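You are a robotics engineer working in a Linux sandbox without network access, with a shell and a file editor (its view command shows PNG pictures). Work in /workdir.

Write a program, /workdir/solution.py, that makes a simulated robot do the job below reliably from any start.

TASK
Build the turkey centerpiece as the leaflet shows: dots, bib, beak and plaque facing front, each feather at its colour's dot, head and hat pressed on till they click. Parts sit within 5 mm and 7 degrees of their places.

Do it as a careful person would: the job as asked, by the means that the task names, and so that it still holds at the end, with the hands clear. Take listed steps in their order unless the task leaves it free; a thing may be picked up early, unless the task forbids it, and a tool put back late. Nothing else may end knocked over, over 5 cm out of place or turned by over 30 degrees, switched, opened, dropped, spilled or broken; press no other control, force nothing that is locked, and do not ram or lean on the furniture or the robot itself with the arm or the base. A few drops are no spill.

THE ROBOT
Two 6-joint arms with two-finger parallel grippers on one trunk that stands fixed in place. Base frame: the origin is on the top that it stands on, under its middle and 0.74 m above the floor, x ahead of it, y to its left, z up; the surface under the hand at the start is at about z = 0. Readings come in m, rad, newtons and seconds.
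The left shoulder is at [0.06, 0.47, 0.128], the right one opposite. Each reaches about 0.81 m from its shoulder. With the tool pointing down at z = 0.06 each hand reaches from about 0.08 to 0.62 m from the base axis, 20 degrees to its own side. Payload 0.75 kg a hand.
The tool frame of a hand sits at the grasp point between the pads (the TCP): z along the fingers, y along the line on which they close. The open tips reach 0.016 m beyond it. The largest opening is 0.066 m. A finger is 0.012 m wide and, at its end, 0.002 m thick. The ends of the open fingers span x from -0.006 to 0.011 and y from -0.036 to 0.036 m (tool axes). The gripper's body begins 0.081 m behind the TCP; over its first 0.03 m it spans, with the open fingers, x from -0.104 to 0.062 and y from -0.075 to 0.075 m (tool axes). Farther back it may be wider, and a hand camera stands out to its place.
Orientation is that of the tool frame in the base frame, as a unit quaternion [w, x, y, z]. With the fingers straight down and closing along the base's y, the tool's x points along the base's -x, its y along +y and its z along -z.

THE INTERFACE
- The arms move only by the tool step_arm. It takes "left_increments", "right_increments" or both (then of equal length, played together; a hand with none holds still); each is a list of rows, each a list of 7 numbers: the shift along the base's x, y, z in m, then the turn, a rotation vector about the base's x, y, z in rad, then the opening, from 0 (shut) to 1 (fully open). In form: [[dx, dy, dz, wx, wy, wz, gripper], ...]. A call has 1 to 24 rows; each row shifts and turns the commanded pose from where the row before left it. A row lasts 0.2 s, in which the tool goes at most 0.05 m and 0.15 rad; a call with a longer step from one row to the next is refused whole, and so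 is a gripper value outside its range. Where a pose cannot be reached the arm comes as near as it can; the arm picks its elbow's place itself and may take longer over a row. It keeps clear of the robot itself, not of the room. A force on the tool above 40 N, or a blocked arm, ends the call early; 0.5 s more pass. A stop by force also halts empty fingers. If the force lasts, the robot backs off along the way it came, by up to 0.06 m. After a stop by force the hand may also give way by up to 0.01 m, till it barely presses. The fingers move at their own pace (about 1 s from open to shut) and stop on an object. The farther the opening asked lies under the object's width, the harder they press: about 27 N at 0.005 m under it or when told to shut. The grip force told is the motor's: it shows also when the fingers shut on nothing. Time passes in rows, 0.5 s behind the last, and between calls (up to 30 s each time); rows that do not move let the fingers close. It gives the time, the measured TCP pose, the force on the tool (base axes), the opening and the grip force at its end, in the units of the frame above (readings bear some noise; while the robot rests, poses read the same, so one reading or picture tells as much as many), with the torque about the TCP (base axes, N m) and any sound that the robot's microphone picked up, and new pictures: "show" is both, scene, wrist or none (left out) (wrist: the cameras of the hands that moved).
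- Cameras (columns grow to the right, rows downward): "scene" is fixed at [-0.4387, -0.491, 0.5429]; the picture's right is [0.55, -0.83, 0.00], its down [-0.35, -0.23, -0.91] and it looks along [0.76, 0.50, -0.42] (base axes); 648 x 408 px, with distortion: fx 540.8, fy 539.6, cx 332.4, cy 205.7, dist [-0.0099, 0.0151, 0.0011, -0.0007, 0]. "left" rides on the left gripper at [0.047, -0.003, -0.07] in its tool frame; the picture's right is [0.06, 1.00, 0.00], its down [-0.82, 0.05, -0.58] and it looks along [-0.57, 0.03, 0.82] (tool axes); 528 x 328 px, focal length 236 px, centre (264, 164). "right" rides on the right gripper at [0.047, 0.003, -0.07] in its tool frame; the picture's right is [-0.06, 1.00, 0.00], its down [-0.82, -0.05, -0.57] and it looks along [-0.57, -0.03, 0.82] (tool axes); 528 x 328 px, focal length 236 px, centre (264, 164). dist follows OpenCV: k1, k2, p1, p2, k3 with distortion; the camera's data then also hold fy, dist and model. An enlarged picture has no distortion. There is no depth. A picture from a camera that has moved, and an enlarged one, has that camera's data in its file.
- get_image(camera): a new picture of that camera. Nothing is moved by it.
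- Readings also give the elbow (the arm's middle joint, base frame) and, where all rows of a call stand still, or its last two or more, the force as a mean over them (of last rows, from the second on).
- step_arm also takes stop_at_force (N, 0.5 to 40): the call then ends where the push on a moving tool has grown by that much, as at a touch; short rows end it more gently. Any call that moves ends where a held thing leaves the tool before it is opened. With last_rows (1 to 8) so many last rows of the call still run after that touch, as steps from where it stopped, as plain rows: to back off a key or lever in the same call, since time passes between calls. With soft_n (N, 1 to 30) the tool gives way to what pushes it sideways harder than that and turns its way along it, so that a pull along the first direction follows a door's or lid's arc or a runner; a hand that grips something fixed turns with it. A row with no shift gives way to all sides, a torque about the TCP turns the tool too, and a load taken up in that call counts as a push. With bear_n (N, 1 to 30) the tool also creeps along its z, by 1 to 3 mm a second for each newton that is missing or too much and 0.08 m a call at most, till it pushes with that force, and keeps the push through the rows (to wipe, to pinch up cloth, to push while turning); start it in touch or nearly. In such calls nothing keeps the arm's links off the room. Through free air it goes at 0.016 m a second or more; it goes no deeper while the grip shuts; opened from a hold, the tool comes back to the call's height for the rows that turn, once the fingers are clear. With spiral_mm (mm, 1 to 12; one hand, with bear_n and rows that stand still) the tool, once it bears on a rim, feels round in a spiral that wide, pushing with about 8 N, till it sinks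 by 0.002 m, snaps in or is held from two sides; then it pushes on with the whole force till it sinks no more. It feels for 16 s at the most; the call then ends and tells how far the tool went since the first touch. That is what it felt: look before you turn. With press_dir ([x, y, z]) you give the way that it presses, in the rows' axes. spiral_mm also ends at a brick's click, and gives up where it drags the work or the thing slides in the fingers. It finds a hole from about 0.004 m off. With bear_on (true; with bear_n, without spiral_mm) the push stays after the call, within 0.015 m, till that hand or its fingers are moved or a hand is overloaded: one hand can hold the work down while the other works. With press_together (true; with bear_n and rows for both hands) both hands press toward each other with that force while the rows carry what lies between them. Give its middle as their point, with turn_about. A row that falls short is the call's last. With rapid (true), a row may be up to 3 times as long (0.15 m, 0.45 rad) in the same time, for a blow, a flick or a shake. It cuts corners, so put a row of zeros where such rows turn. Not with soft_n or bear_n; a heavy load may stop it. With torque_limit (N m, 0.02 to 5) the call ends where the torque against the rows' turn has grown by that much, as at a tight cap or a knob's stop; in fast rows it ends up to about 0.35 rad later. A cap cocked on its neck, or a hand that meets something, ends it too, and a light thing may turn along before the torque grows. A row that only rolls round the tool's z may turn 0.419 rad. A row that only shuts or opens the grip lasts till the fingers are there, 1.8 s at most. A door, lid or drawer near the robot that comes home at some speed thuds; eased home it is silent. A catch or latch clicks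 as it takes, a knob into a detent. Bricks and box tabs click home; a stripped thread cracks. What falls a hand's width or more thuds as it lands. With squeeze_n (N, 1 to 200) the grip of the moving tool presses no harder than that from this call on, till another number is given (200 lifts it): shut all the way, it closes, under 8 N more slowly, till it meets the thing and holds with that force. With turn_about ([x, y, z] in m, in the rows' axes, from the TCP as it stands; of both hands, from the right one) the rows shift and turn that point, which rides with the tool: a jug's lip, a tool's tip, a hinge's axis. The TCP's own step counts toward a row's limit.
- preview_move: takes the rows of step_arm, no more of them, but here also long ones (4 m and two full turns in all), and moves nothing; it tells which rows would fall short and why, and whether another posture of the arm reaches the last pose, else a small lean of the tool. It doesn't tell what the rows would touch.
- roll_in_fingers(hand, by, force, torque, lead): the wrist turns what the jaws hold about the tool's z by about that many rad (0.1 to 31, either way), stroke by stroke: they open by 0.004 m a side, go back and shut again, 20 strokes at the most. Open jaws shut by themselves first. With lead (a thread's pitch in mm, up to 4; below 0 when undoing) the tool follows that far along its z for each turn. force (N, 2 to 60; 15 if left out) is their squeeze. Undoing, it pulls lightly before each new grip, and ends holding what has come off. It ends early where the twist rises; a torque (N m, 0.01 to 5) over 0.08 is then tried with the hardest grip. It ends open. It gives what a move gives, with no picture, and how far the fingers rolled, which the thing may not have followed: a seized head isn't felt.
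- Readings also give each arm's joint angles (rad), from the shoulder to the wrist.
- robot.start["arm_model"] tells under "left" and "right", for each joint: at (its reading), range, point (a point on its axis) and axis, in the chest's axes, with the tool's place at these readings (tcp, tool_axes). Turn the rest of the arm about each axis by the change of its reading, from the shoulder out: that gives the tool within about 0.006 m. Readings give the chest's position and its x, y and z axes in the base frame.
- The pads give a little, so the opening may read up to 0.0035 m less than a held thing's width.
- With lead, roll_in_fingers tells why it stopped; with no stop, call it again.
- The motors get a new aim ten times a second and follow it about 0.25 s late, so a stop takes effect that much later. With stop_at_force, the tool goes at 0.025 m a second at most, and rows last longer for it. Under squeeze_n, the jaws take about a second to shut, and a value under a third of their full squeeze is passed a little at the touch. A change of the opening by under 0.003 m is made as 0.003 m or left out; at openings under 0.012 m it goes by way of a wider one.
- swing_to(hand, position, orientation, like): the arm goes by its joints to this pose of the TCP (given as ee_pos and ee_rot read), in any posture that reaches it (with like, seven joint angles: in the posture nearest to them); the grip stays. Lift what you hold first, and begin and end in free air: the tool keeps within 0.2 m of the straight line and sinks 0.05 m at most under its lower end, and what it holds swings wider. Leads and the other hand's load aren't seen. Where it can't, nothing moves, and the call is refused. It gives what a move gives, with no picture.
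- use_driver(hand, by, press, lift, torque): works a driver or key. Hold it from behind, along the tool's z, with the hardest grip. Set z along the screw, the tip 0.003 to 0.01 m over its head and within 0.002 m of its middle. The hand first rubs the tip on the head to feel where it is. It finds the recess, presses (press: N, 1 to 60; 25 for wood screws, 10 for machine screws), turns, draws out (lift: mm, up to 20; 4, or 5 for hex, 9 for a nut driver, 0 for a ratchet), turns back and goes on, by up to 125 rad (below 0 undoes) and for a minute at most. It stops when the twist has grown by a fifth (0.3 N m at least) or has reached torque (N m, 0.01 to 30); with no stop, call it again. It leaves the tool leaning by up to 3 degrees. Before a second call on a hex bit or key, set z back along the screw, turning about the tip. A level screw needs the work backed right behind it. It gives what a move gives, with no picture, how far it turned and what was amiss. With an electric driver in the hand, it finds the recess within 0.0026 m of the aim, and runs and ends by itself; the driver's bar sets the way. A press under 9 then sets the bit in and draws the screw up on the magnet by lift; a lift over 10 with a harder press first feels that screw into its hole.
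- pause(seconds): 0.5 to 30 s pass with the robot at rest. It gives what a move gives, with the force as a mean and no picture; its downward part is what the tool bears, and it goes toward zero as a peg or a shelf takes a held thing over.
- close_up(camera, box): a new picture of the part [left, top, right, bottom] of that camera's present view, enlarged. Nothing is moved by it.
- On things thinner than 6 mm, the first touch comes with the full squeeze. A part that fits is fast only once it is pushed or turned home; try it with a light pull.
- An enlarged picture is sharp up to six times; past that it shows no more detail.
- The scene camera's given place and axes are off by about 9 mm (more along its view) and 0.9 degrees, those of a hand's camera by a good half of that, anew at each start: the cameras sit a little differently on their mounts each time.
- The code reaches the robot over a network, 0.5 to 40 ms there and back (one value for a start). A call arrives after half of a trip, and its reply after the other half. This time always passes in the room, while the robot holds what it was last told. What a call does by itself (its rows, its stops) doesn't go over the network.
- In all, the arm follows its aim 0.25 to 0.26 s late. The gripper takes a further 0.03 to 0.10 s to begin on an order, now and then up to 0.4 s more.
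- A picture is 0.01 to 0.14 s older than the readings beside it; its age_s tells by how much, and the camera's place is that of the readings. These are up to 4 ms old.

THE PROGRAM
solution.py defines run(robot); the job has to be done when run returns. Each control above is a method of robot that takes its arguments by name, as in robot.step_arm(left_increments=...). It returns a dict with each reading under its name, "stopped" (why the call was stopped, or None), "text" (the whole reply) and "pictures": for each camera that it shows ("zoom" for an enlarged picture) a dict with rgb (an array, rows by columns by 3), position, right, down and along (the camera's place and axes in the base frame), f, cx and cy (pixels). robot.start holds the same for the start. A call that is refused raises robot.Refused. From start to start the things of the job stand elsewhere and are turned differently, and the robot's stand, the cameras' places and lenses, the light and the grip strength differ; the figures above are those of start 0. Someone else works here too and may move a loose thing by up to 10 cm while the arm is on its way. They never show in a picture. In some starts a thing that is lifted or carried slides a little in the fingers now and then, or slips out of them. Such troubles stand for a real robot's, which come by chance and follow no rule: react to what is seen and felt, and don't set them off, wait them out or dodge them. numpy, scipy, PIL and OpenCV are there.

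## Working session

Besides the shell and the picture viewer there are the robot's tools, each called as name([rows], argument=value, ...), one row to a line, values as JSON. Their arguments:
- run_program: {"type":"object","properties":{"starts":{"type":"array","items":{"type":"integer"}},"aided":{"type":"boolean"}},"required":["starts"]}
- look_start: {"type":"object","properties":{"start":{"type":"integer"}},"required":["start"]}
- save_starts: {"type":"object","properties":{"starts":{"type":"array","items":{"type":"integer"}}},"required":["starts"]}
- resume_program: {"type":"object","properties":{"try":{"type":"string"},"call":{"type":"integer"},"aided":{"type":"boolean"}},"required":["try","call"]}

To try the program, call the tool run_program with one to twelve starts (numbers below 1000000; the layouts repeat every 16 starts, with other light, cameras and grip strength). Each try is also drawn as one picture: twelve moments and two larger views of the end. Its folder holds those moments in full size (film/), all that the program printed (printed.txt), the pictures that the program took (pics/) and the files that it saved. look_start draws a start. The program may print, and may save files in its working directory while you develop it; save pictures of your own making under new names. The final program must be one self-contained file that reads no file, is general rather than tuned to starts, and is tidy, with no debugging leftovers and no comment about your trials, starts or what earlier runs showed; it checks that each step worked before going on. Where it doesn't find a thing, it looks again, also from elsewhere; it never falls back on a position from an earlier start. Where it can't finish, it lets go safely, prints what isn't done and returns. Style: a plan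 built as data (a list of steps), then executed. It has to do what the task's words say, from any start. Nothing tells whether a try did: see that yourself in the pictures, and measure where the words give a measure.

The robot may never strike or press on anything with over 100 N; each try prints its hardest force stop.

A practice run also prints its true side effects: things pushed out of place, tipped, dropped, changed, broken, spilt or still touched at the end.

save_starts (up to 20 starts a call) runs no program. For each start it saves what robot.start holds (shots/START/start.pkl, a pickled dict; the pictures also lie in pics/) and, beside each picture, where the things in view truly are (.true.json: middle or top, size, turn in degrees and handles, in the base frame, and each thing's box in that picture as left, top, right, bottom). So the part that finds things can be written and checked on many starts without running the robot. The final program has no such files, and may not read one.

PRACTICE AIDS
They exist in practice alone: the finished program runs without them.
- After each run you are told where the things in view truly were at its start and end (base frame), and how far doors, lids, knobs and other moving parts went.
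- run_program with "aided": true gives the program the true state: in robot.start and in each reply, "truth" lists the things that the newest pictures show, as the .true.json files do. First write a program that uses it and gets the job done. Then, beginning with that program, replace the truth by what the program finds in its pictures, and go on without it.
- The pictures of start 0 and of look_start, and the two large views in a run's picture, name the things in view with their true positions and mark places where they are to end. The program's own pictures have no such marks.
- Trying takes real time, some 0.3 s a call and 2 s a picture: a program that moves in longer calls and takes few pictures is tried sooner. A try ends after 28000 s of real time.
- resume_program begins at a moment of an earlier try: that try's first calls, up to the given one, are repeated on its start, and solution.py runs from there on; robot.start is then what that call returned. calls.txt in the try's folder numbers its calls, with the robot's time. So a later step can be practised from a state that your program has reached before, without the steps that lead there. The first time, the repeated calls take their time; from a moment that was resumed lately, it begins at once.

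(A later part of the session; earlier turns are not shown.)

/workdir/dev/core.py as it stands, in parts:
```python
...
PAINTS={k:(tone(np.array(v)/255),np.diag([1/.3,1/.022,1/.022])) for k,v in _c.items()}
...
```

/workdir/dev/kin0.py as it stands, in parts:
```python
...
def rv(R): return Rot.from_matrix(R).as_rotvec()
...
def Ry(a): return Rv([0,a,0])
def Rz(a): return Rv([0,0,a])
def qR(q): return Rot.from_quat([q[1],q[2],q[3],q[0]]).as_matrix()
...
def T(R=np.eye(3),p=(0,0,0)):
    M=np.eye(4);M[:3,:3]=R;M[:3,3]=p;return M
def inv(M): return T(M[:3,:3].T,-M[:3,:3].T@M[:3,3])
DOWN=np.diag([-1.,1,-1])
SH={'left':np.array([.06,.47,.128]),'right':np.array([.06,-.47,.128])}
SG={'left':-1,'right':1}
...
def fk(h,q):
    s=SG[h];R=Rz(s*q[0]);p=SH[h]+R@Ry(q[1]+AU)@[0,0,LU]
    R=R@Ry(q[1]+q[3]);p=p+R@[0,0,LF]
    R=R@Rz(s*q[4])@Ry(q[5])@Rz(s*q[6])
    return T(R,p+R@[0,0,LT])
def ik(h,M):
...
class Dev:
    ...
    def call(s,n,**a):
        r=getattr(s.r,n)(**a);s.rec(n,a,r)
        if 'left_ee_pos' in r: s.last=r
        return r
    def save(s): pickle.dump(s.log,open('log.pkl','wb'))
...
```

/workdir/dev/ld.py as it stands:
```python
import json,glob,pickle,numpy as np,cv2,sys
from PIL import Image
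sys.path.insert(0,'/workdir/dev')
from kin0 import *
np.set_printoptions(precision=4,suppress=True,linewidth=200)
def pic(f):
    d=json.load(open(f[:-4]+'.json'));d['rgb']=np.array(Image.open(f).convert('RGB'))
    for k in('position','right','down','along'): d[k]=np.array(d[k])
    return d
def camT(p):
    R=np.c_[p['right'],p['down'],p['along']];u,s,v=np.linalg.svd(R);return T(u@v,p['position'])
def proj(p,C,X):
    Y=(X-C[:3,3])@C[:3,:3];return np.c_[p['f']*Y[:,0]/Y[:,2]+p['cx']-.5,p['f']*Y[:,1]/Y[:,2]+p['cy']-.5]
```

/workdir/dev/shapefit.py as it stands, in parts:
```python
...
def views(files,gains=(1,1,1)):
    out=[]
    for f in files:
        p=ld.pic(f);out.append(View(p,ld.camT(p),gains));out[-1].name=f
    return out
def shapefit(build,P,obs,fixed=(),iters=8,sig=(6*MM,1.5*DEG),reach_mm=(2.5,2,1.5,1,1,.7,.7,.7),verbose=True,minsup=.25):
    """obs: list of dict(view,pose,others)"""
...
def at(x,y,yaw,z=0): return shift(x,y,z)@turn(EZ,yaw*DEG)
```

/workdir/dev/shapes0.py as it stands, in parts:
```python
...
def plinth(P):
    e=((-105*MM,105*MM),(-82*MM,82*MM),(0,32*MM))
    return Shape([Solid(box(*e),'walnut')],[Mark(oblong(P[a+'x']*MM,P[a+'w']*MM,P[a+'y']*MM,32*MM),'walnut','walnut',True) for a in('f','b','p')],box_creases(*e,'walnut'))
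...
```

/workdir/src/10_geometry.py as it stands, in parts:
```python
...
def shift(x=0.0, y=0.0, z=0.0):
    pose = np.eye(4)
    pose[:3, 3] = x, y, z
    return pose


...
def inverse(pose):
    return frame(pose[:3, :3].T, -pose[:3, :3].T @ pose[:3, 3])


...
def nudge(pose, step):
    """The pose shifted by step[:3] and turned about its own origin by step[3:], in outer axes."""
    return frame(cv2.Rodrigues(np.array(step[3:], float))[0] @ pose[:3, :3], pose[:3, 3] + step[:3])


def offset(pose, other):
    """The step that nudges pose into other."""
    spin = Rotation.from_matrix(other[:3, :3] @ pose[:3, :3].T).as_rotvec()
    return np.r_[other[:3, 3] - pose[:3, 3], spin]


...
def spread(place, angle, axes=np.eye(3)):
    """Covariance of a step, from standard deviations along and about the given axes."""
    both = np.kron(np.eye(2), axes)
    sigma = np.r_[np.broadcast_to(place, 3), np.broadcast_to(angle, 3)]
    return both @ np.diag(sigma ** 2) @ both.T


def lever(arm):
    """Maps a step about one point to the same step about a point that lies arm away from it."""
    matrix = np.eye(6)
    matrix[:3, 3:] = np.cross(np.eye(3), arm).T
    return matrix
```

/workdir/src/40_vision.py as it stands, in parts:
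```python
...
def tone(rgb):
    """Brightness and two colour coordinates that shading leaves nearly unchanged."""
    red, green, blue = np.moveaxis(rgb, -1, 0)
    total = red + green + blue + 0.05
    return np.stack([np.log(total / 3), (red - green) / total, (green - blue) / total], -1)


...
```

View /workdir/pics/m1.png

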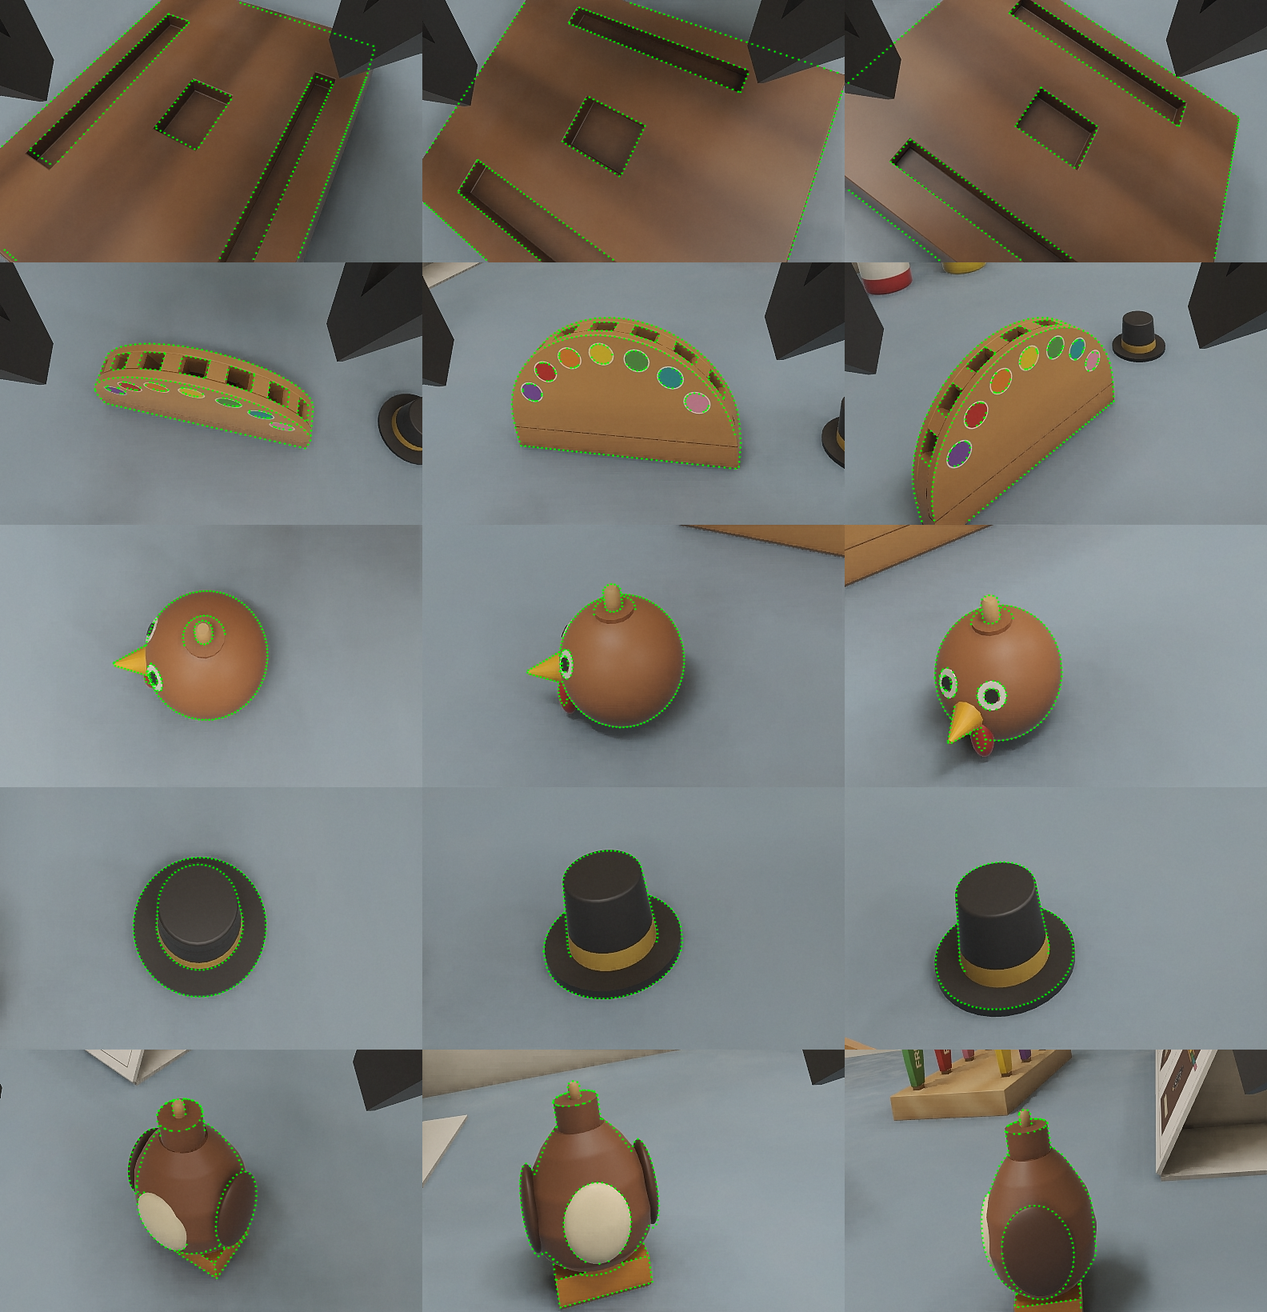

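```bash
cd /workdir
cat > dev/a6.py <<'E'
from shapefit import *
from scipy.optimize import least_squares
import kin0
P=dict(fx=66.5,fw=10,fy=56,bx=20.5,bw=14.5,by=-2,px=60.5,pw=6.5,py=-60);S=plinth(P)
import core
core.PAINTS['walnut']=(tone(np.array([125,88,62])/255),np.linalg.cholesky(np.linalg.inv(np.array([[.4**2,0,0],[0,.04**2,.8*.04*.028],[0,.8*.04*.028,.028**2]]))))
run='runs/004_start10';W=at(.299,-.017,54)
log=pickle.load(open(run+'/log.pkl','rb'));qs=[]
for n,a,d in log:
    if 'left_ee_pos' in d: last=d
    if n=='get_image': qs.append(last)
data={'left':[],'right':[]}
for f,d in zip(sorted(glob.glob(run+'/pics/*_*t.png'))[2:],qs):
    h='left' if 'left' in f else 'right';v=views([f])[0];L=lever(W[:3,3]-v.camera[:3,3])
    r=fit(v,S,W,L@spread(8*MM,2*DEG)@L.T);r=fit(v,S,r.pose,L@spread(5*MM,1*DEG)@L.T);C=W@inverse(r.pose)@v.camera;e=offset(v.camera,C)
    im=v.rgb.reshape(-1,3);t=tone(im);tab=(t[:,1]<.01)&(t[:,2]<.015)&(t[:,0]>-1)
    print(f[-13:],'%.2f'%r.support,e[:3]*1000,e[3:]/DEG,'table',np.median(im[tab],0)*255,'finger',np.median(v.rgb[230:260,110:140].reshape(-1,3),0)*255,'mean',im.mean(0)*255)
    if r.support>.6: data[h].append((np.array(d[h+'_joint angles']),v.camera,C,np.array(d[h+'_ft_force']),np.array(d[h+'_torque'])))
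pickle.dump(data,open('dev/cal004.pkl','wb'))
E
python3 dev/a6.py
```

```text
058_right.png 1.00 [-1.65 -0.73  3.44] [ 0.23 -1.19 -0.28] table [159. 160. 158.] finger [46. 40. 34.] mean [125.36 116.19 106.09]
061_right.png 0.97 [-1.66 -0.6   3.32] [ 0.21 -1.16 -0.09] table [167. 169. 166.] finger [47. 42. 36.] mean [128.63 117.88 106.8 ]
063_right.png 1.00 [-2.71 -2.62  1.81] [ 0.42 -1.26  0.07] table [169. 171. 168.] finger [43. 38. 34.] mean [133.81 123.19 111.56]
065_right.png 1.00 [-3.93 -2.27  2.1 ] [ 0.11 -1.03  0.39] table [167. 169. 166.] finger [40. 37. 34.] mean [129.78 119.07 106.66]
067_right.png 0.99 [-3.91 -2.15  1.22] [ 0.32 -1.03  0.57] table [170. 171. 169.] finger [40. 37. 34.] mean [129.97 117.27 103.92]
070_right.png 0.97 [-0.17 -4.86  1.3 ] [-0.61 -1.45 -0.31] table [169. 171. 169.] finger [46. 41. 36.] mean [133.36 122.31 109.95]
072_right.png 0.94 [-6.15  0.73  3.4 ] [ 0.87 -0.47  0.76] table [169. 170. 168.] finger [41. 37. 34.] mean [135.94 122.29 107.14]
075_right.png 0.98 [-4.57  1.75  3.25] [ 0.51 -1.14 -0.16] table [148. 149. 147.] finger [43. 38. 34.] mean [119.28 109.17  97.72]
077_right.png 0.95 [-2.71  6.87  3.34] [ 0.32 -1.08 -0.44] table [165. 166. 163.] finger [37. 33. 29.] mean [124.72 116.3  107.51]
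080_right.png 0.95 [-5.52  3.05  3.42] [ 0.54 -1.16  0.2 ] table [165. 166. 164.] finger [38. 35. 31.] mean [130.4  119.2  107.98]
082_right.png 1.00 [-1.69 -0.55  3.55] [ 0.21 -1.17 -0.16] table [179. 180. 177.] finger [52. 46. 40.] mean [138.93 128.22 116.8 ]
085_right.png 0.96 [ 1.84 -0.08  4.39] [ 0.17 -1.26 -0.28] table [161. 162. 160.] finger [46. 40. 33.] mean [124.1  114.1  103.48]
087_right.png 0.98 [2.76 2.49 5.07] [ 0.41 -1.34 -0.49] table [164. 165. 162.] finger [46. 40. 34.] mean [128.81 117.91 105.97]
090_right.png 0.96 [2.98 0.15 4.93] [ 0.18 -1.22  0.08] table [177. 178. 175.] finger [47. 40. 34.] mean [132.22 121.48 110.97]
092_right.png 1.00 [-1.42 -0.73  3.49] [ 0.25 -1.11 -0.26] table [164. 166. 163.] finger [49. 42. 36.] mean [129.44 120.02 109.6 ]
/096_left.png 0.99 [-5.57 -3.11 -4.1 ] [-2.54  0.05  0.23] table [168. 174. 174.] finger [40. 37. 32.] mean [128.51 124.49 116.3 ]
/099_left.png 0.96 [-6.25 -3.46 -4.24] [-2.62  0.01  0.4 ] table [174. 181. 180.] finger [42.  39.  34.5] mean [130.85 124.18 114.22]
/101_left.png 0.98 [-5.35 -5.92 -1.17] [-2.43  0.15  0.64] table [157. 163. 162.] finger [35. 33. 29.] mean [123.89 117.52 107.04]
/103_left.png 0.99 [-4.99 -6.54  0.95] [-2.46 -0.04  1.07] table [156. 162. 161.] finger [34. 33. 29.] mean [120.91 114.94 103.04]
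/105_left.png 0.98 [-4.66 -6.8   0.37] [-2.34 -0.19  1.26] table [171. 178. 177.] finger [38. 37. 35.] mean [133.11 123.92 110.58]
/108_left.png 0.98 [-7.38 -5.66 -0.72] [-2.06  1.35 -0.15] table [167. 175. 174.] finger [43. 41. 38.] mean [133.29 126.74 115.45]
/110_left.png 0.96 [-3.54 -3.83 -1.73] [-1.86 -0.57  1.79] table [176. 183. 182.] finger [40. 37. 33.] mean [135.1  127.39 115.35]
/113_left.png 0.96 [-6.2  -1.59 -4.2 ] [-2.56 -0.09  0.32] table [153. 159. 158.] finger [32. 30. 25.] mean [115.92 112.78 106.14]
/115_left.png 0.98 [-3.98 -2.83 -2.16] [-2.61 -0.01  0.6 ] table [178. 185. 184.] finger [42. 39. 34.] mean [132.82 127.18 117.92]
/118_left.png 0.96 [-5.73 -3.42 -4.3 ] [-2.55  0.05  0.33] table [164. 171. 170.] finger [39. 36. 32.] mean [124.42 119.37 110.71]
/120_left.png 0.97 [-5.37 -5.28 -2.21] [-2.29  0.21  0.27] table [165. 173. 172.] finger [48. 45. 40.] mean [128.93 122.4  111.54]
/122_left.png 0.94 [-3.23 -7.55  1.85] [-2.15  0.62  0.54] table [160. 167. 166.] finger [55. 50. 44.] mean [126.44 119.25 107.93]
/125_left.png 0.98 [-5.6  -3.32 -4.11] [-2.49  0.12  0.25] table [170. 177. 176.] finger [40. 37. 32.] mean [129.69 125.69 117.5 ]
```

```bash
cd /workdir; cat > dev/a7.py <<'E'
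from shapefit import *
from scipy.optimize import least_squares
import kin0
data=pickle.load(open('dev/cal004.pkl','rb'))
J=[0,1,3,4,5,6]
def grav(h,q):
    # gravity torque direction per joint for a rough mass model
    def U(q):
        s=kin0.SG[h];R=kin0.Rz(s*q[0]);e=R@kin0.Ry(q[1]+kin0.AU)@[0,0,kin0.LU];M=kin0.fk(h,q);w=M[:3,3]-kin0.LT*M[:3,2]-kin0.SH[h]
        g=M[:3,3]-kin0.SH[h]+M[:3,:3]@[-.012,0,-.12]
        return 9.81*(.8*.65*e[2]+.7*(e[2]+w[2])/2+.85*g[2])
    return np.array([-(U(q+1e-4*np.eye(7)[j])-U(q))/1e-4 for j in J])
for h in data:
  for mode in ['off','off+grav','off+grav+base']:
    def res(x,pr=True):
        out=[]
        for q,Cr,Ct,F,Tq in data[h]:
            dq=x[:6].copy()
            if 'grav' in mode: dq+=x[12:18]*grav(h,q)
            q2=q.copy();q2[J]+=dq;M=kin0.fk(h,q);C=kin0.fk(h,q2)@inverse(M)@Cr@nudge(np.eye(4),x[6:12])
            B=nudge(np.eye(4),x[18:24]) if 'base' in mode else shift(.3,0,0)@nudge(np.eye(4),x[18:24]*[1,1,0,0,0,1]*.1)@shift(-.3,0,0)
            e=offset(B@C,Ct);out.append(np.r_[e[:3]/MM,e[3:]/DEG*4])
        out=np.array(out)
        return np.r_[out.ravel(),x[:6]/.03,x[6:9]/.005,x[9:12]/.01,x[12:18]/.02,x[18:21]/.005,x[21:]/.02] if pr else out
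    s=least_squares(res,np.zeros(24));x=s.x;r=res(x,False)
    print(h,mode,'rms mm',r[:,:3].std(0),'deg',r[:,3:].std(0)/4,'\n  dq',x[:6]/DEG,'mount',x[6:9]/MM,x[9:12]/DEG,'grav deg/Nm',x[12:18]/DEG,'base',x[18:21]/MM,x[21:]/DEG)
  print(np.c_[r[:,:3],r[:,3:]/4])
E
python3 dev/a7.py
```

```text
left off rms mm [0.81 0.62 1.05] deg [0.09 0.09 0.06] 
  dq [ 0.24 -0.32  0.14  1.22 -1.89  0.48] mount [-1.94 -3.21  2.48] [-0.12  0.11  0.05] grav deg/Nm [ 0.  0. -0. -0.  0. -0.] base [-8.69 10.76  0.  ] [0.   0.   1.35]
left off+grav rms mm [0.88 0.67 0.52] deg [0.13 0.1  0.08] 
  dq [ 0.23 -1.06  0.38  1.23 -1.83  0.46] mount [-1.92 -3.87  3.24] [-0.17  0.11  0.05] grav deg/Nm [-0.    0.08 -0.05  0.48  0.54  0.05] base [-6.55  6.32  0.  ] [0.   0.   1.41]
left off+grav+base rms mm [0.4  0.45 0.22] deg [0.07 0.08 0.04] 
  dq [ 0.54  0.11 -0.23  0.99 -1.89  0.21] mount [-1.43 -2.43  2.42] [-0.12  0.12  0.08] grav deg/Nm [-0.   -0.01 -0.08 -0.14 -0.    0.11] base [-2.05  1.54  0.55] [0.11 0.41 0.72]
[[ 0.4   0.43 -0.09 -0.07  0.02 -0.04]
 [-0.02  0.35 -0.27 -0.14 -0.02 -0.  ]
 [ 0.15  0.1   0.31  0.06  0.08 -0.05]
 [-0.49  0.16  0.   -0.06 -0.03 -0.06]
 [-0.41 -0.27 -0.04 -0.   -0.09  0.01]
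 [ 0.03  0.87  0.03  0.04  0.02  0.  ]
 [ 0.26 -0.28  0.25  0.03  0.1   0.08]
 [-0.83 -0.08  0.48  0.04 -0.11  0.08]
 [-0.26 -0.21 -0.04  0.02 -0.14 -0.01]
 [ 0.39  0.26 -0.29 -0.08  0.02 -0.02]
 [-0.22 -0.46 -0.19  0.01 -0.03  0.04]
 [ 0.51 -0.99 -0.02  0.15  0.11  0.02]
 [ 0.41  0.16 -0.1  -0.03  0.07 -0.01]]
right off rms mm [0.66 0.48 0.49] deg [0.1  0.12 0.06] 
  dq [ 0.39 -0.01  0.1  -0.97 -0.97  0.26] mount [-0.34 -0.35 -5.79] [ 0.11 -0.03  0.02] grav deg/Nm [ 0.  0. -0.  0. -0. -0.] base [-2.78  2.44  0.  ] [ 0.    0.   -1.72]
right off+grav rms mm [0.66 0.48 0.48] deg [0.1  0.1  0.07] 
  dq [ 0.39 -0.18 -0.02 -0.97 -0.94  0.26] mount [-0.33 -0.5  -5.47] [ 0.07 -0.02  0.02] grav deg/Nm [0.   0.02 0.03 0.39 0.22 0.  ] base [-2.16  3.64  0.  ] [ 0.    0.   -1.72]
right off+grav+base rms mm [0.37 0.43 0.39] deg [0.1  0.06 0.03] 
  dq [ 0.42 -0.48  0.09 -1.16 -1.13  0.02] mount [-0.81 -1.11 -4.88] [ 0.02 -0.01  0.  ] grav deg/Nm [-0.    0.    0.05  0.24  0.14 -0.  ] base [-1.78  2.21  0.07] [-0.31  0.43 -0.47]
[[ 0.21  0.12  0.2  -0.04  0.   -0.01]
 [ 0.34  0.48  0.16 -0.05  0.05  0.  ]
 [-0.31 -0.52 -0.68  0.18 -0.08 -0.02]
 [-0.29  0.19  0.53 -0.16  0.07  0.03]
 [ 0.15  0.24 -0.52 -0.    0.    0.05]
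 [-0.49 -0.72  0.27  0.07 -0.12 -0.04]
 [ 0.01 -0.39  0.45  0.08  0.02 -0.03]
 [-0.33 -0.53  0.12  0.09 -0.02  0.04]
 [-0.03  0.64 -0.65 -0.16  0.03 -0.05]
 [-0.13  0.18 -0.43  0.07 -0.09  0.02]
 [ 0.2   0.41  0.34 -0.06  0.03  0.01]
 [-0.05  0.38  0.15 -0.03  0.02 -0.04]
 [-0.61 -0.67  0.18  0.14 -0.08 -0.02]
 [ 0.85  0.19 -0.35  0.05  0.07  0.03]
 [ 0.39  0.1   0.22 -0.03  0.09  0.02]]
```

```bash
cd /workdir
cat > dev/a8.py <<'E'
from ld import *
np.set_printoptions(precision=4,suppress=True,linewidth=200)
log=pickle.load(open('runs/004_start10/log.pkl','rb'));J=[0,1,3,4,5,6];h='right'
def jac(h,q):
    M=fk(h,q);out=[]
    for j in J:
        N=fk(h,q+1e-5*np.eye(7)[j]);out.append(np.r_[N[:3,3]-M[:3,3],rv(N[:3,:3]@M[:3,:3].T)]/1e-5)
    return np.array(out).T
E=[];TT=[];DQ=[];prev=None
for i,(n,a,d) in enumerate(log):
    if n!='step_arm' or h+'_increments' not in a: continue
    M=T(qR(d[h+'_ee_rot']),d[h+'_ee_pos']);q=ik(h,M)[0];qc=ik(h,d['cmd'][h])
    if not qc: continue
    e=(qc[0]-q)[J];tau=jac(h,q).T@np.r_[d[h+'_ft_force'],d[h+'_torque']]
    if len(a[h+'_increments'])==24: prev=q;continue
    if prev is not None and (i>50 or i%3==0): print(i,'dq',np.round((q-prev)[J]*1000).astype(int),'e',np.round(e*1000,1),'tau',np.round(tau,2))
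    prev=q;E.append(e);TT.append(tau)
E=np.array(E);TT=np.array(TT)
for j in range(6):
    c=np.polyfit(E[:,j],TT[:,j],1);print(j,c,(TT[:,j]-np.polyval(c,E[:,j])).std())
print([ (k,v) for k,v in log[60][2].items() if k not in('truth','cmd','pictures')])
E
python3 dev/a8.py
```

```text
6 dq [0 0 1 0 0 0] e [ 8.1 -4.1  0.3 -4.  -2.3  7.9] tau [ 0.16 -0.06 -1.59  0.13 -0.91  0.06]
9 dq [0 0 0 0 0 0] e [ 8.1  2.8 -6.2 -4.  -2.6  7.9] tau [-0.03  0.15  0.32 -0.05  0.12  0.  ]
12 dq [ 0  6 -4  0  0  0] e [  9.5   9.1 -14.1  -5.9  -3.1   9.1] tau [-0.18  0.35  1.86 -0.16  0.94 -0.02]
15 dq [0 0 0 0 0 0] e [ 9.3  2.7 -5.2 -6.  -3.5  9. ] tau [ 0.03  0.27  1.08 -0.07  0.49 -0.01]
18 dq [ 0 -9  8  0  0  0] e [ 9.1 -7.3  7.3 -6.  -4.1  8.7] tau [-0.18  0.03 -1.6  -0.13 -1.12  0.02]
21 dq [  0 -45  36   0   5   0] e [ 9.9 -7.9 13.5 -6.  -9.6  9.5] tau [ 0.06 -0.18 -1.86  0.03 -1.16 -0.02]
24 dq [ 5 -1  1  0  0  5] e [ 13.   -3.3   9.6  -6.  -10.3   8.6] tau [-0.28  0.14 -1.27 -0.25 -0.97 -0.1 ]
27 dq [18 -1  2  0 -1 18] e [15.6 -2.4  7.2 -6.1 -8.6 11.2] tau [-0.25  0.09 -1.16 -0.25 -0.81 -0.08]
30 dq [ 0  0  0  0  0 -2] e [ -0.3  -3.5   7.8  -6.2 -10.1  -2.7] tau [ 0.26  0.18 -0.89  0.26 -0.69  0.11]
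33 dq [-9  0  2  0 -2 -9] e [-0.4 -3.4  5.  -4.  -5.7 -0.6] tau [ 0.41 -0.05 -1.59  0.35 -0.87  0.07]
36 dq [ 0  0  0  0  5 -2] e [ 1.1 -2.2  1.3 -6.  -9.1 -1.3] tau [ 0.41  0.63  0.14  0.3  -0.43  0.07]
39 dq [-4  0 -6  0  8 -4] e [ 5.5 -1.4 -6.5 -5.9 -6.1  5.1] tau [0.41 0.65 1.3  0.34 0.29 0.07]
42 dq [ 0  0 -1  0  1  0] e [ 5.6  0.7 -4.3 -6.  -6.4  5. ] tau [-0.03  0.58  1.7  -0.08  0.62 -0.05]
45 dq [-2  0  7  0 -9 -4] e [ 6.3 -1.   4.9 -6.  -3.9  7.8] tau [ 0.14 -0.61 -1.84  0.1  -0.58  0.08]
48 dq [  0  -1 -56   0  64   0] e [  7.8   4.9 -12.8  -6.   -2.1   9.1] tau [-0.14  0.58  1.55 -0.12  0.48 -0.  ]
52 dq [   0   47  103    2 -163    0] e [ 11.8  13.4 -15.3  -9.6   5.4  -1.4] tau [-0.49 -1.15 -0.96 -0.2  -0.16  0.05]
54 dq [   0 -531  693    5 -491  -12] e [ 11.7 -10.6  -3.  -15.   -3.1  10.8] tau [ 0.3  -0.16 -2.44  0.24 -1.48  0.1 ]
56 dq [   2 -332  594   21 -620  -28] e [  9.6   6.1  -3.7 -36.3 -10.7  38.8] tau [ 0.06 -0.09 -1.47 -0.01 -0.67 -0.04]
58 dq [   2  228  -73    3 -150   -4] e [  7.6  11.4 -17.2 -39.8  -6.6  42.5] tau [ 0.15  0.15  2.04 -0.    1.06 -0.01]
60 dq [ -414   247  -532   497   814 -1267] e [  8.   -2.3   2.  -11.9 -32.    2.8] tau [ 0.79  0.31  2.11 -0.07  1.24  0.11]
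62 dq [  834   -17    32 -1066   -41  2611] e [  1.1  14.9 -30.1   3.5   8.9   4.7] tau [-0.78  0.39  2.31  0.24  1.33 -0.09]
64 dq [-350  454 -866  522  602 -203] e [ -5.   13.8 -39.    7.1  19.7   5.7] tau [ 0.51  1.13  3.23  0.17  2.41 -0.12]
66 dq [   0  242 -426  -12  207 1040] e [ -8.8 -20.6  22.3  19.  -29.1   9.2] tau [-0.15  1.7   3.08  0.01  2.88 -0.1 ]
68 dq [  25 -647 1106  -34 -807 -450] e [ -1.2 -15.3   2.5  19.4 -15.2 -21.5] tau [ 0.16  0.11 -2.44  0.16 -1.7   0.14]
70 dq [  -95   330  -568    63   567 -1693] e [  7.8   9.  -20.6 -10.6   1.6   3.8] tau [0.05 0.87 2.7  0.1  1.9  0.09]
72 dq [  -53    90  -144     3    67 -1106] e [  3.9  -1.3  -6.9 -13.2 -14.3   5. ] tau [-0.03  1.45  3.34  0.03  2.4   0.08]
74 dq [   -2   261  -468    -5   225 -1037] e [  9.8 -54.9  95.8  -8.2 -81.2  -1.2] tau [-0.26  1.83  2.82 -0.14  2.68  0.07]
76 dq [ -29 -673 1166   44 -838  451] e [  6.  -22.9  16.1 -18.5 -36.   28.6] tau [ 0.1   0.37 -2.23  0.04 -1.65 -0.09]
78 dq [  83  304 -626  -45  638 1687] e [  9.    5.4 -11.   -7.2  -6.4   9. ] tau [ 0.01  1.13  3.14 -0.08  2.23 -0.08]
80 dq [-1084  -699   812     1  -117     4] e [  7.4  -2.9   6.9  -8.  -12.1   4.9] tau [ 0.14  0.61  0.37  0.14 -0.28  0.08]
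0 [-23.2488   0.2028] 0.23747651462749692
1 [-10.97     0.1983] 0.5065243452100967
2 [-31.8731  -0.0621] 1.7424683825788134
3 [2.5156 0.0369] 0.17433987130687648
4 [-12.5496  -0.1556] 1.1442240168759061
5 [-3.7663  0.0404] 0.060231460544281856
[('stopped', None), ('text', "t: 51.3\nleft_ee_pos: [0.3281, 0.4673, 0.2551]\nleft_ee_rot: [-0.001, 0.001, 1.0, -0.01]\nleft_ft_force: [1.7, 0.3, 0.0]\nleft_torque: [0.01, -0.01, 0.05]\nleft_opening: 0.066\nleft_grasp_force: 0.0\nleft_joint angles: [-0.005, -0.297, 0.0, 1.792, 0.021, 1.648, -0.007]\nleft_elbow: [0.0289, 0.47, 0.4322]\nright_ee_pos: [0.3228, -0.1466, 0.1692]\nright_ee_rot: [-0.151, 0.751, -0.607, -0.212]\nright_ft_force: [-5.6, -3.4, -1.5]\nright_torque: [0.08, 0.02, -0.13]\nright_opening: 0.066\nright_grasp_force: 0.1\nright_joint angles: [0.665, 0.066, 0.0, 1.78, 0.534, 1.138, -1.306]\nright_elbow: [0.1222, -0.4209, 0.423]\nright joints allow a turn about the tool's z of: [4.363, -1.745]\nchest position: [-0.0001, 0.0001, 0.1279]\nchest axes: [[1.0, 0.0, 0.0], [0.0, 1.0, 0.0], [0.0, 0.0, 1.0]]"), ('t', 51.3), ('left_ee_pos', [0.3281, 0.4673, 0.2551]), ('left_ee_rot', [-0.001, 0.001, 1.0, -0.01]), ('left_ft_force', [1.7, 0.3, 0.0]), ('left_torque', [0.01, -0.01, 0.05]), ('left_opening', 0.066), ('left_grasp_force', 0.0), ('left_joint angles', [-0.005, -0.297, 0.0, 1.792, 0.021, 1.648, -0.007]), ('left_elbow', [0.0289, 0.47, 0.4322]), ('right_ee_pos', [0.3228, -0.1466, 0.1692]), ('right_ee_rot', [-0.151, 0.751, -0.607, -0.212]), ('right_ft_force', [-5.6, -3.4, -1.5]), ('right_torque', [0.08, 0.02, -0.13]), ('right_opening', 0.066), ('right_grasp_force', 0.1), ('right_joint angles', [0.665, 0.066, 0.0, 1.78, 0.534, 1.138, -1.306]), ('right_elbow', [0.1222, -0.4209, 0.423]), ("right joints allow a turn about the tool's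 z of", [4.363, -1.745]), ('chest position', [-0.0001, 0.0001, 0.1279]), ('chest axes', [[1.0, 0.0, 0.0], [0.0, 1.0, 0.0], [0.0, 0.0, 1.0]])]
```

```bash
cd /workdir; cat > dev/e3.py <<'E'
def run(robot):
    np.set_printoptions(precision=1,suppress=True,linewidth=200)
    D=Dev(robot);J=[0,1,3,4,5,6]
    for h in ['right','left']:
        sg=-SG[h]
        C=D.q(h)
        def cmd(c,n=2,hold=1,**kw):
            nonlocal C
            while True:
                Ms=[fk(h,C+(c-C)*t) for t in np.linspace(0,1,n+1)]
                rows=[[*map(float,b[:3,3]-a[:3,3]),*map(float,rv(b[:3,:3]@a[:3,:3].T)),1] for a,b in zip(Ms,Ms[1:])]
                if all(np.linalg.norm(r[:3])<.04 and np.linalg.norm(r[3:6])<.14 for r in rows): break
                n+=1
            rows+=[[0,0,0,0,0,0,1]]*hold;C=c.copy()
            for i in range(0,len(rows),24): D.call('step_arm',**{h+'_increments':rows[i:i+24]},**kw)
            return (C-D.q(h))[J]*1000
        for M in [T(DOWN,[.3,sg*.4,.22]),T(Rz(-sg*1.)@Ry(-.6)@DOWN,[.32,sg*.03,.18]),T(Rz(-sg*2.)@Ry(-.7)@DOWN@Rz(1.),[.3,sg*.1,.22])]:
            q=ik(h,M)[0];cmd(q);u=np.array([1,1,0,1,1,1,1.])
            a=cmd(q+.05*u);a2=cmd(q+.05*u);b=cmd(q-.0*u);b2=cmd(q);v=np.array([1,1,0,-1,-1,1,-1.]);cmd(q-.05*v);c=cmd(q);d=cmd(q-.05*v)
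            print(h,'q',q[J],'\n half',(a-b)/2,'centre',(a+b)/2,'creep',a2-a,b2-b,'\n half',v[J]*(c-d)/2,'centre',(c+d)/2)
        cmd(q)
        for k in range(6): print('  small',cmd(C+.002*v,1))
        for k in range(14): print('  back',cmd(C-.003*v,1))
        cmd(ik(h,T(DOWN,[.3,sg*.45,.25]))[0])
    D.save()
E
cat dev/kin0.py dev/e3.py > solution.py
```

```text
(no output)
```

run_program(starts=[1,13], aided=true)

```text
start 1: the program ran to its end; ended at 111 s after 93 calls; force stops 0; side effects: none; picture: runs/007_start1/film.png
truly, at the start (base frame, m): turkey plinth middle [0.353, 0.12, 0.016], turned -122.0 degrees; tail fan middle [0.411, -0.227, 0.041], turned -81.0 degrees; purple feather middle [0.322, 0.404, 0.066], turned -83.0 degrees; red feather middle [0.236, 0.362, 0.066], turned -83.0 degrees; orange feather middle [0.217, 0.479, 0.066], turned -83.0 degrees; yellow feather middle [0.329, 0.342, 0.066], turned -83.0 degrees; green feather middle [0.243, 0.301, 0.066], turned -83.0 degrees; teal feather middle [0.315, 0.465, 0.066], turned -83.0 degrees; pink feather middle [0.229, 0.424, 0.066], turned -83.0 degrees; turkey body middle [0.468, -0.095, 0.045], turned -152.0 degrees; thanks plaque middle [0.234, -0.115, 0.018], turned -124.0 degrees; turkey head middle [0.325, -0.114, 0.021], turned -76.0 degrees; pilgrim hat middle [0.308, -0.264, 0.014], turned -33.0 degrees; feather holder middle [0.277, 0.398, 0.013], turned -83.0 degrees; turkey leaflet middle [0.636, 0.509, 0.133], turned -81.0 degrees; yellow tempera bottle middle [0.735, -0.35, 0.071], turned 0.0 degrees
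truly, at the end (base frame, m): turkey plinth middle [0.353, 0.12, 0.016], turned -122.0 degrees; tail fan middle [0.411, -0.227, 0.041], turned -81.0 degrees; purple feather middle [0.322, 0.404, 0.066], turned -83.0 degrees; red feather middle [0.236, 0.362, 0.066], turned -83.0 degrees; orange feather middle [0.217, 0.479, 0.066], turned -83.0 degrees; yellow feather middle [0.329, 0.342, 0.066], turned -83.0 degrees; green feather middle [0.243, 0.301, 0.066], turned -83.0 degrees; teal feather middle [0.315, 0.465, 0.066], turned -83.0 degrees; pink feather middle [0.229, 0.424, 0.066], turned -83.0 degrees; turkey body middle [0.468, -0.095, 0.045], turned -152.0 degrees; thanks plaque middle [0.234, -0.115, 0.018], turned -124.0 degrees; turkey head middle [0.325, -0.114, 0.021], turned -76.0 degrees; pilgrim hat middle [0.308, -0.264, 0.014], turned -33.0 degrees; feather holder middle [0.277, 0.398, 0.013], turned -83.0 degrees; turkey leaflet middle [0.636, 0.509, 0.133], turned -81.0 degrees
5.8  -9.4]
  small [  6.4   8.1 -23.3  -1.    8.8 -11.4]
  small [  7.4   7.1 -23.3  -3.    5.8  -6.4]
  small [  3.4   9.1 -23.3  -1.   11.8  -8.4]
  small [  5.4   9.1 -22.3  -3.   11.8  -3.4]
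  small [  6.4   9.1 -24.3  -3.    9.8  -5.4]
  back [  3.4   6.1 -21.3   0.    6.8  -2.4]
  back [  0.4   3.1 -18.3   3.    9.8  -1.4]
  back [ -2.6   0.1 -13.3   0.    7.8   1.6]
  back [ -4.6  -2.9 -12.3  -2.   10.8   4.6]
  back [-5.6 -5.9 -9.3  1.   7.8  0.6]
  back [-3.6 -8.9 -7.3 -1.   5.8  3.6]
  back [-4.6 -9.9 -8.3  2.   8.8  2.6]
  back [ -3.6 -12.9  -7.3   0.    5.8   2.6]
  back [ -5.6 -12.9  -4.3   3.    5.8   1.6]
  back [ -2.6 -13.9  -2.3   0.    4.8  -0.4]
  back [ -5.6 -12.9  -5.3   3.    8.8  -2.4]
  back [ -7.6 -14.9  -2.3   6.    5.8  -6.4]
  back [ -4.6 -10.9  -4.3   4.    7.8  -3.4]
  back [ -6.6 -13.9  -3.3   7.    6.8  -5.4]
left q [ 0.3 -0.4  2.  -0.   1.5  0.3] 
 half [ 2.5  7.5  8.5  5.  -0.5  2. ] centre [-1.7  8.9  0.5  3.  -4.3 -0.2] creep [ 0.  0. -2.  0.  0.  0.] [0. 0. 0. 0. 0. 0.] 
 half [2.  6.5 9.5 1.5 3.5 7.5] centre [-1.2  8.9 -2.5 -0.5 -5.3 -1.7]
left q [ 1.   0.2  1.6 -0.   0.7  0.1] 
 half [ 4.  6. 11. -2.  6. 11.] centre [  0.6  -1.7 -15.5  -7.    7.8   6.9] creep [0. 0. 0. 0. 0. 0.] [0. 0. 0. 0. 0. 1.] 
 half [ 3.5 12.  13.   6.5  6.   2.5] centre [ -0.9  -1.7 -13.5  -3.5   4.8   6.4]
left q [ 0.7  0.1  1.6  0.7  1.3 -2.5] 
 half [ 4.  12.5  7.   3.   0.5  3. ] centre [  3.4 -28.4  22.7  -2.  -34.7  -6.4] creep [0. 0. 0. 0. 0. 0.] [0. 0. 0. 0. 0. 0.] 
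 half [ 1.5 12.  11.   3.5  5.5  7.5] centre [  2.9 -26.9  25.7   1.5 -40.7  -6.9]
  small [  8.4 -14.9  15.7   1.  -38.2 -13.4]
  small [ 10.4 -12.9  15.7  -1.  -36.2 -15.4]
  small [  8.4 -19.9  18.7   1.  -41.2 -15.4]
  small [  9.4 -17.9  16.7  -1.  -39.2 -17.4]
  small [  7.4 -16.9  16.7   0.  -37.2 -14.4]
  small [  6.4 -14.9  14.7  -2.  -35.2 -16.4]
  back [  3.4 -17.9  17.7   1.  -38.2 -13.4]
  back [  0.4 -20.9  20.7   4.  -43.2 -10.4]
  back [ -2.6 -23.9  25.7   7.  -42.2  -7.4]
  back [  1.4 -26.9  26.7   2.  -40.2  -4.4]
  back [ -1.6 -29.9  29.7   5.  -40.2  -8.4]
  back [ -3.6 -32.9  32.7   8.  -41.2  -8.4]
  back [ -2.6 -34.9  30.7   0.  -40.2  -5.4]
  back [ -5.6 -31.9  29.7   3.  -36.2  -6.4]
  back [ -3.6 -31.9  29.7   6.  -39.2  -5.4]
  back [ -4.6 -32.9  32.7   9.  -41.2  -9.4]
  back [ -2.6 -33.9  29.7   3.  -42.2  -6.4]
  back [ -5.6 -35.9  32.7   6.  -43.2  -9.4]
  back [ -4.6 -29.9  25.7   2.  -37.2  -8.4]
  back [ -2.6 -32.9  28.7   5.  -40.2  -9.4]

start 13: the program ran to its end; ended at 111 s after 93 calls; force stops 0; side effects: none; picture: runs/007_start13/film.png
truly, at the start (base frame, m): turkey plinth middle [0.362, -0.168, 0.016], turned -7.0 degrees; tail fan middle [0.382, -0.379, 0.041], turned -93.0 degrees; purple feather middle [0.405, 0.208, 0.066], turned -93.0 degrees; red feather middle [0.313, 0.181, 0.066], turned -93.0 degrees; orange feather middle [0.319, 0.305, 0.066], turned -93.0 degrees; yellow feather middle [0.402, 0.146, 0.066], turned -93.0 degrees; green feather middle [0.31, 0.119, 0.066], turned -93.0 degrees; teal feather middle [0.408, 0.27, 0.066], turned -93.0 degrees; pink feather middle [0.316, 0.243, 0.066], turned -93.0 degrees; turkey body middle [0.231, -0.478, 0.045], turned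 -168.0 degrees; thanks plaque middle [0.187, -0.289, 0.018], turned -125.0 degrees; turkey head middle [0.249, -0.399, 0.021], turned -93.0 degrees; pilgrim hat middle [0.317, -0.503, 0.014], turned 31.0 degrees; turkey leaflet middle [0.59, 0.329, 0.133], turned -81.0 degrees; feather holder middle [0.36, 0.21, 0.013], turned -93.0 degrees
truly, at the end (base frame, m): turkey plinth middle [0.362, -0.168, 0.016], turned -7.0 degrees; tail fan middle [0.382, -0.379, 0.041], turned -93.0 degrees; purple feather middle [0.405, 0.208, 0.066], turned -93.0 degrees; red feather middle [0.313, 0.181, 0.066], turned -93.0 degrees; orange feather middle [0.319, 0.305, 0.066], turned -93.0 degrees; yellow feather middle [0.402, 0.146, 0.066], turned -93.0 degrees; green feather middle [0.31, 0.119, 0.066], turned -93.0 degrees; teal feather middle [0.408, 0.27, 0.066], turned -93.0 degrees; pink feather middle [0.316, 0.243, 0.066], turned -93.0 degrees; turkey body middle [0.231, -0.478, 0.045], turned -168.0 degrees; thanks plaque middle [0.187, -0.289, 0.018], turned -125.0 degrees; turkey head middle [0.249, -0.399, 0.021], turned -93.0 degrees; pilgrim hat middle [0.317, -0.503, 0.014], turned 31.0 degrees; feather holder middle [0.36, 0.21, 0.013], turned -93.0 degrees; turkey leaflet middle [0.59, 0.329, 0.133], turned -81.0 degrees; yellow tempera bottle middle [0.685, -0.5, 0.071], turned 0.0 degrees
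3  -4.    8.8  -3.4]
  small [  7.4  10.1 -28.3  -6.   12.8  -5.4]
  small [  7.4   3.1 -21.3  -6.    4.8  -7.4]
  small [  5.4   4.1 -22.3  -5.    6.8  -3.4]
  small [  7.4   6.1 -24.3  -5.    8.8  -5.4]
  back [  3.4   3.1 -21.3  -2.    6.8  -2.4]
  back [  0.4   0.1 -18.3   1.    3.8   0.6]
  back [ -2.6  -2.9 -13.3   0.    4.8   3.6]
  back [ -4.6  -5.9 -12.3  -2.    4.8   4.6]
  back [-1.6 -8.9 -9.3 -2.   3.8  7.6]
  back [ -3.6 -11.9  -6.3  -3.    4.8  10.6]
  back [ -2.6 -14.9  -6.3  -3.    4.8  11.6]
  back [ -3.6 -14.9  -7.3  -4.    6.8   5.6]
  back [ -5.6 -12.9  -7.3  -1.    5.8   5.6]
  back [ -4.6 -11.9  -8.3   0.    4.8   6.6]
  back [ -4.6 -12.9  -6.3   2.    4.8   0.6]
  back [ -7.6 -14.9  -7.3   1.    3.8   2.6]
  back [ -6.6 -12.9  -7.3   2.    7.8   5.6]
  back [ -6.6 -15.9  -4.3   4.    2.8   1.6]
left q [ 0.3 -0.4  2.  -0.   1.5  0.3] 
 half [3.  8.5 6.5 2.5 2.5 2.5] centre [-11.2  -0.1   3.5  12.5  -5.3 -10.7] creep [ 0.  0.  0.  0.  0. -2.] [0. 0. 0. 0. 0. 0.] 
 half [5.  5.  8.5 3.  1.  3. ] centre [-14.2   0.4   3.5  17.   -8.8 -13.2]
left q [ 1.   0.2  1.6 -0.   0.7  0.1] 
 half [ 0.5 12.  12.   4.  -4.5 -2. ] centre [ -2.9 -10.7  -7.5  16.    2.3 -13.1] creep [ 0.  0. -2.  0.  2.  0.] [0. 0. 0. 0. 0. 0.] 
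 half [ 5.  12.  12.   7.5  4.5 -4. ] centre [ -2.4  -8.7  -7.5  16.5   2.3 -17.1]
left q [ 0.7  0.1  1.6  0.7  1.3 -2.5] 
 half [ 4.  11.   4.   2.5  6.   2.5] centre [  8.4 -19.9  12.7  -8.5 -29.2   0.1] creep [-1.  0. -1.  0.  0.  0.] [0. 2. 2. 0. 0. 0.] 
 half [ 5.  10.5  9.   2.5  0.5  5. ] centre [ 10.4 -23.4  14.7 -11.5 -26.7   2.6]
  small [ 13.4 -10.9   3.7 -14.  -26.2  -1.4]
  small [ 13.4  -8.9   1.7 -16.  -19.2  -3.4]
  small [ 15.4 -13.9   4.7 -17.  -27.2   0.6]
  small [ 14.4 -11.9   2.7 -17.  -23.2  -1.4]
  small [ 16.4 -11.9   0.7 -15.  -25.2   6.6]
  small [ 16.4  -9.9   0.7 -17.  -23.2   4.6]
  back [ 13.4 -12.9   3.7 -14.  -26.2   4.6]
  back [ 10.4 -15.9   8.7 -13.  -27.2   7.6]
  back [  7.4 -18.9  11.7 -10.  -30.2  10.6]
  back [  4.4 -21.9  14.7  -9.  -26.2   7.6]
  back [  1.4 -24.9  17.7  -9.  -26.2   9.6]
  back [  2.4 -27.9  18.7  -8.  -25.2   8.6]
  back [ -0.6 -30.9  21.7  -7.  -26.2   6.6]
  back [  1.4 -33.9  24.7  -6.  -29.2   4.6]
  back [  0.4 -29.9  22.7  -3.  -27.2   0.6]
  back [  4.4 -32.9  19.7 -12.  -30.2   3.6]
  back [  2.4 -28.9  17.7  -9.  -24.2   6.6]
  back [  3.4 -31.9  18.7  -8.  -27.2   5.6]
  back [  0.4 -29.9  16.7  -5.  -22.2   6.6]
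  back [  0.4 -30.9  19.7  -3.  -25.2   4.6]
```

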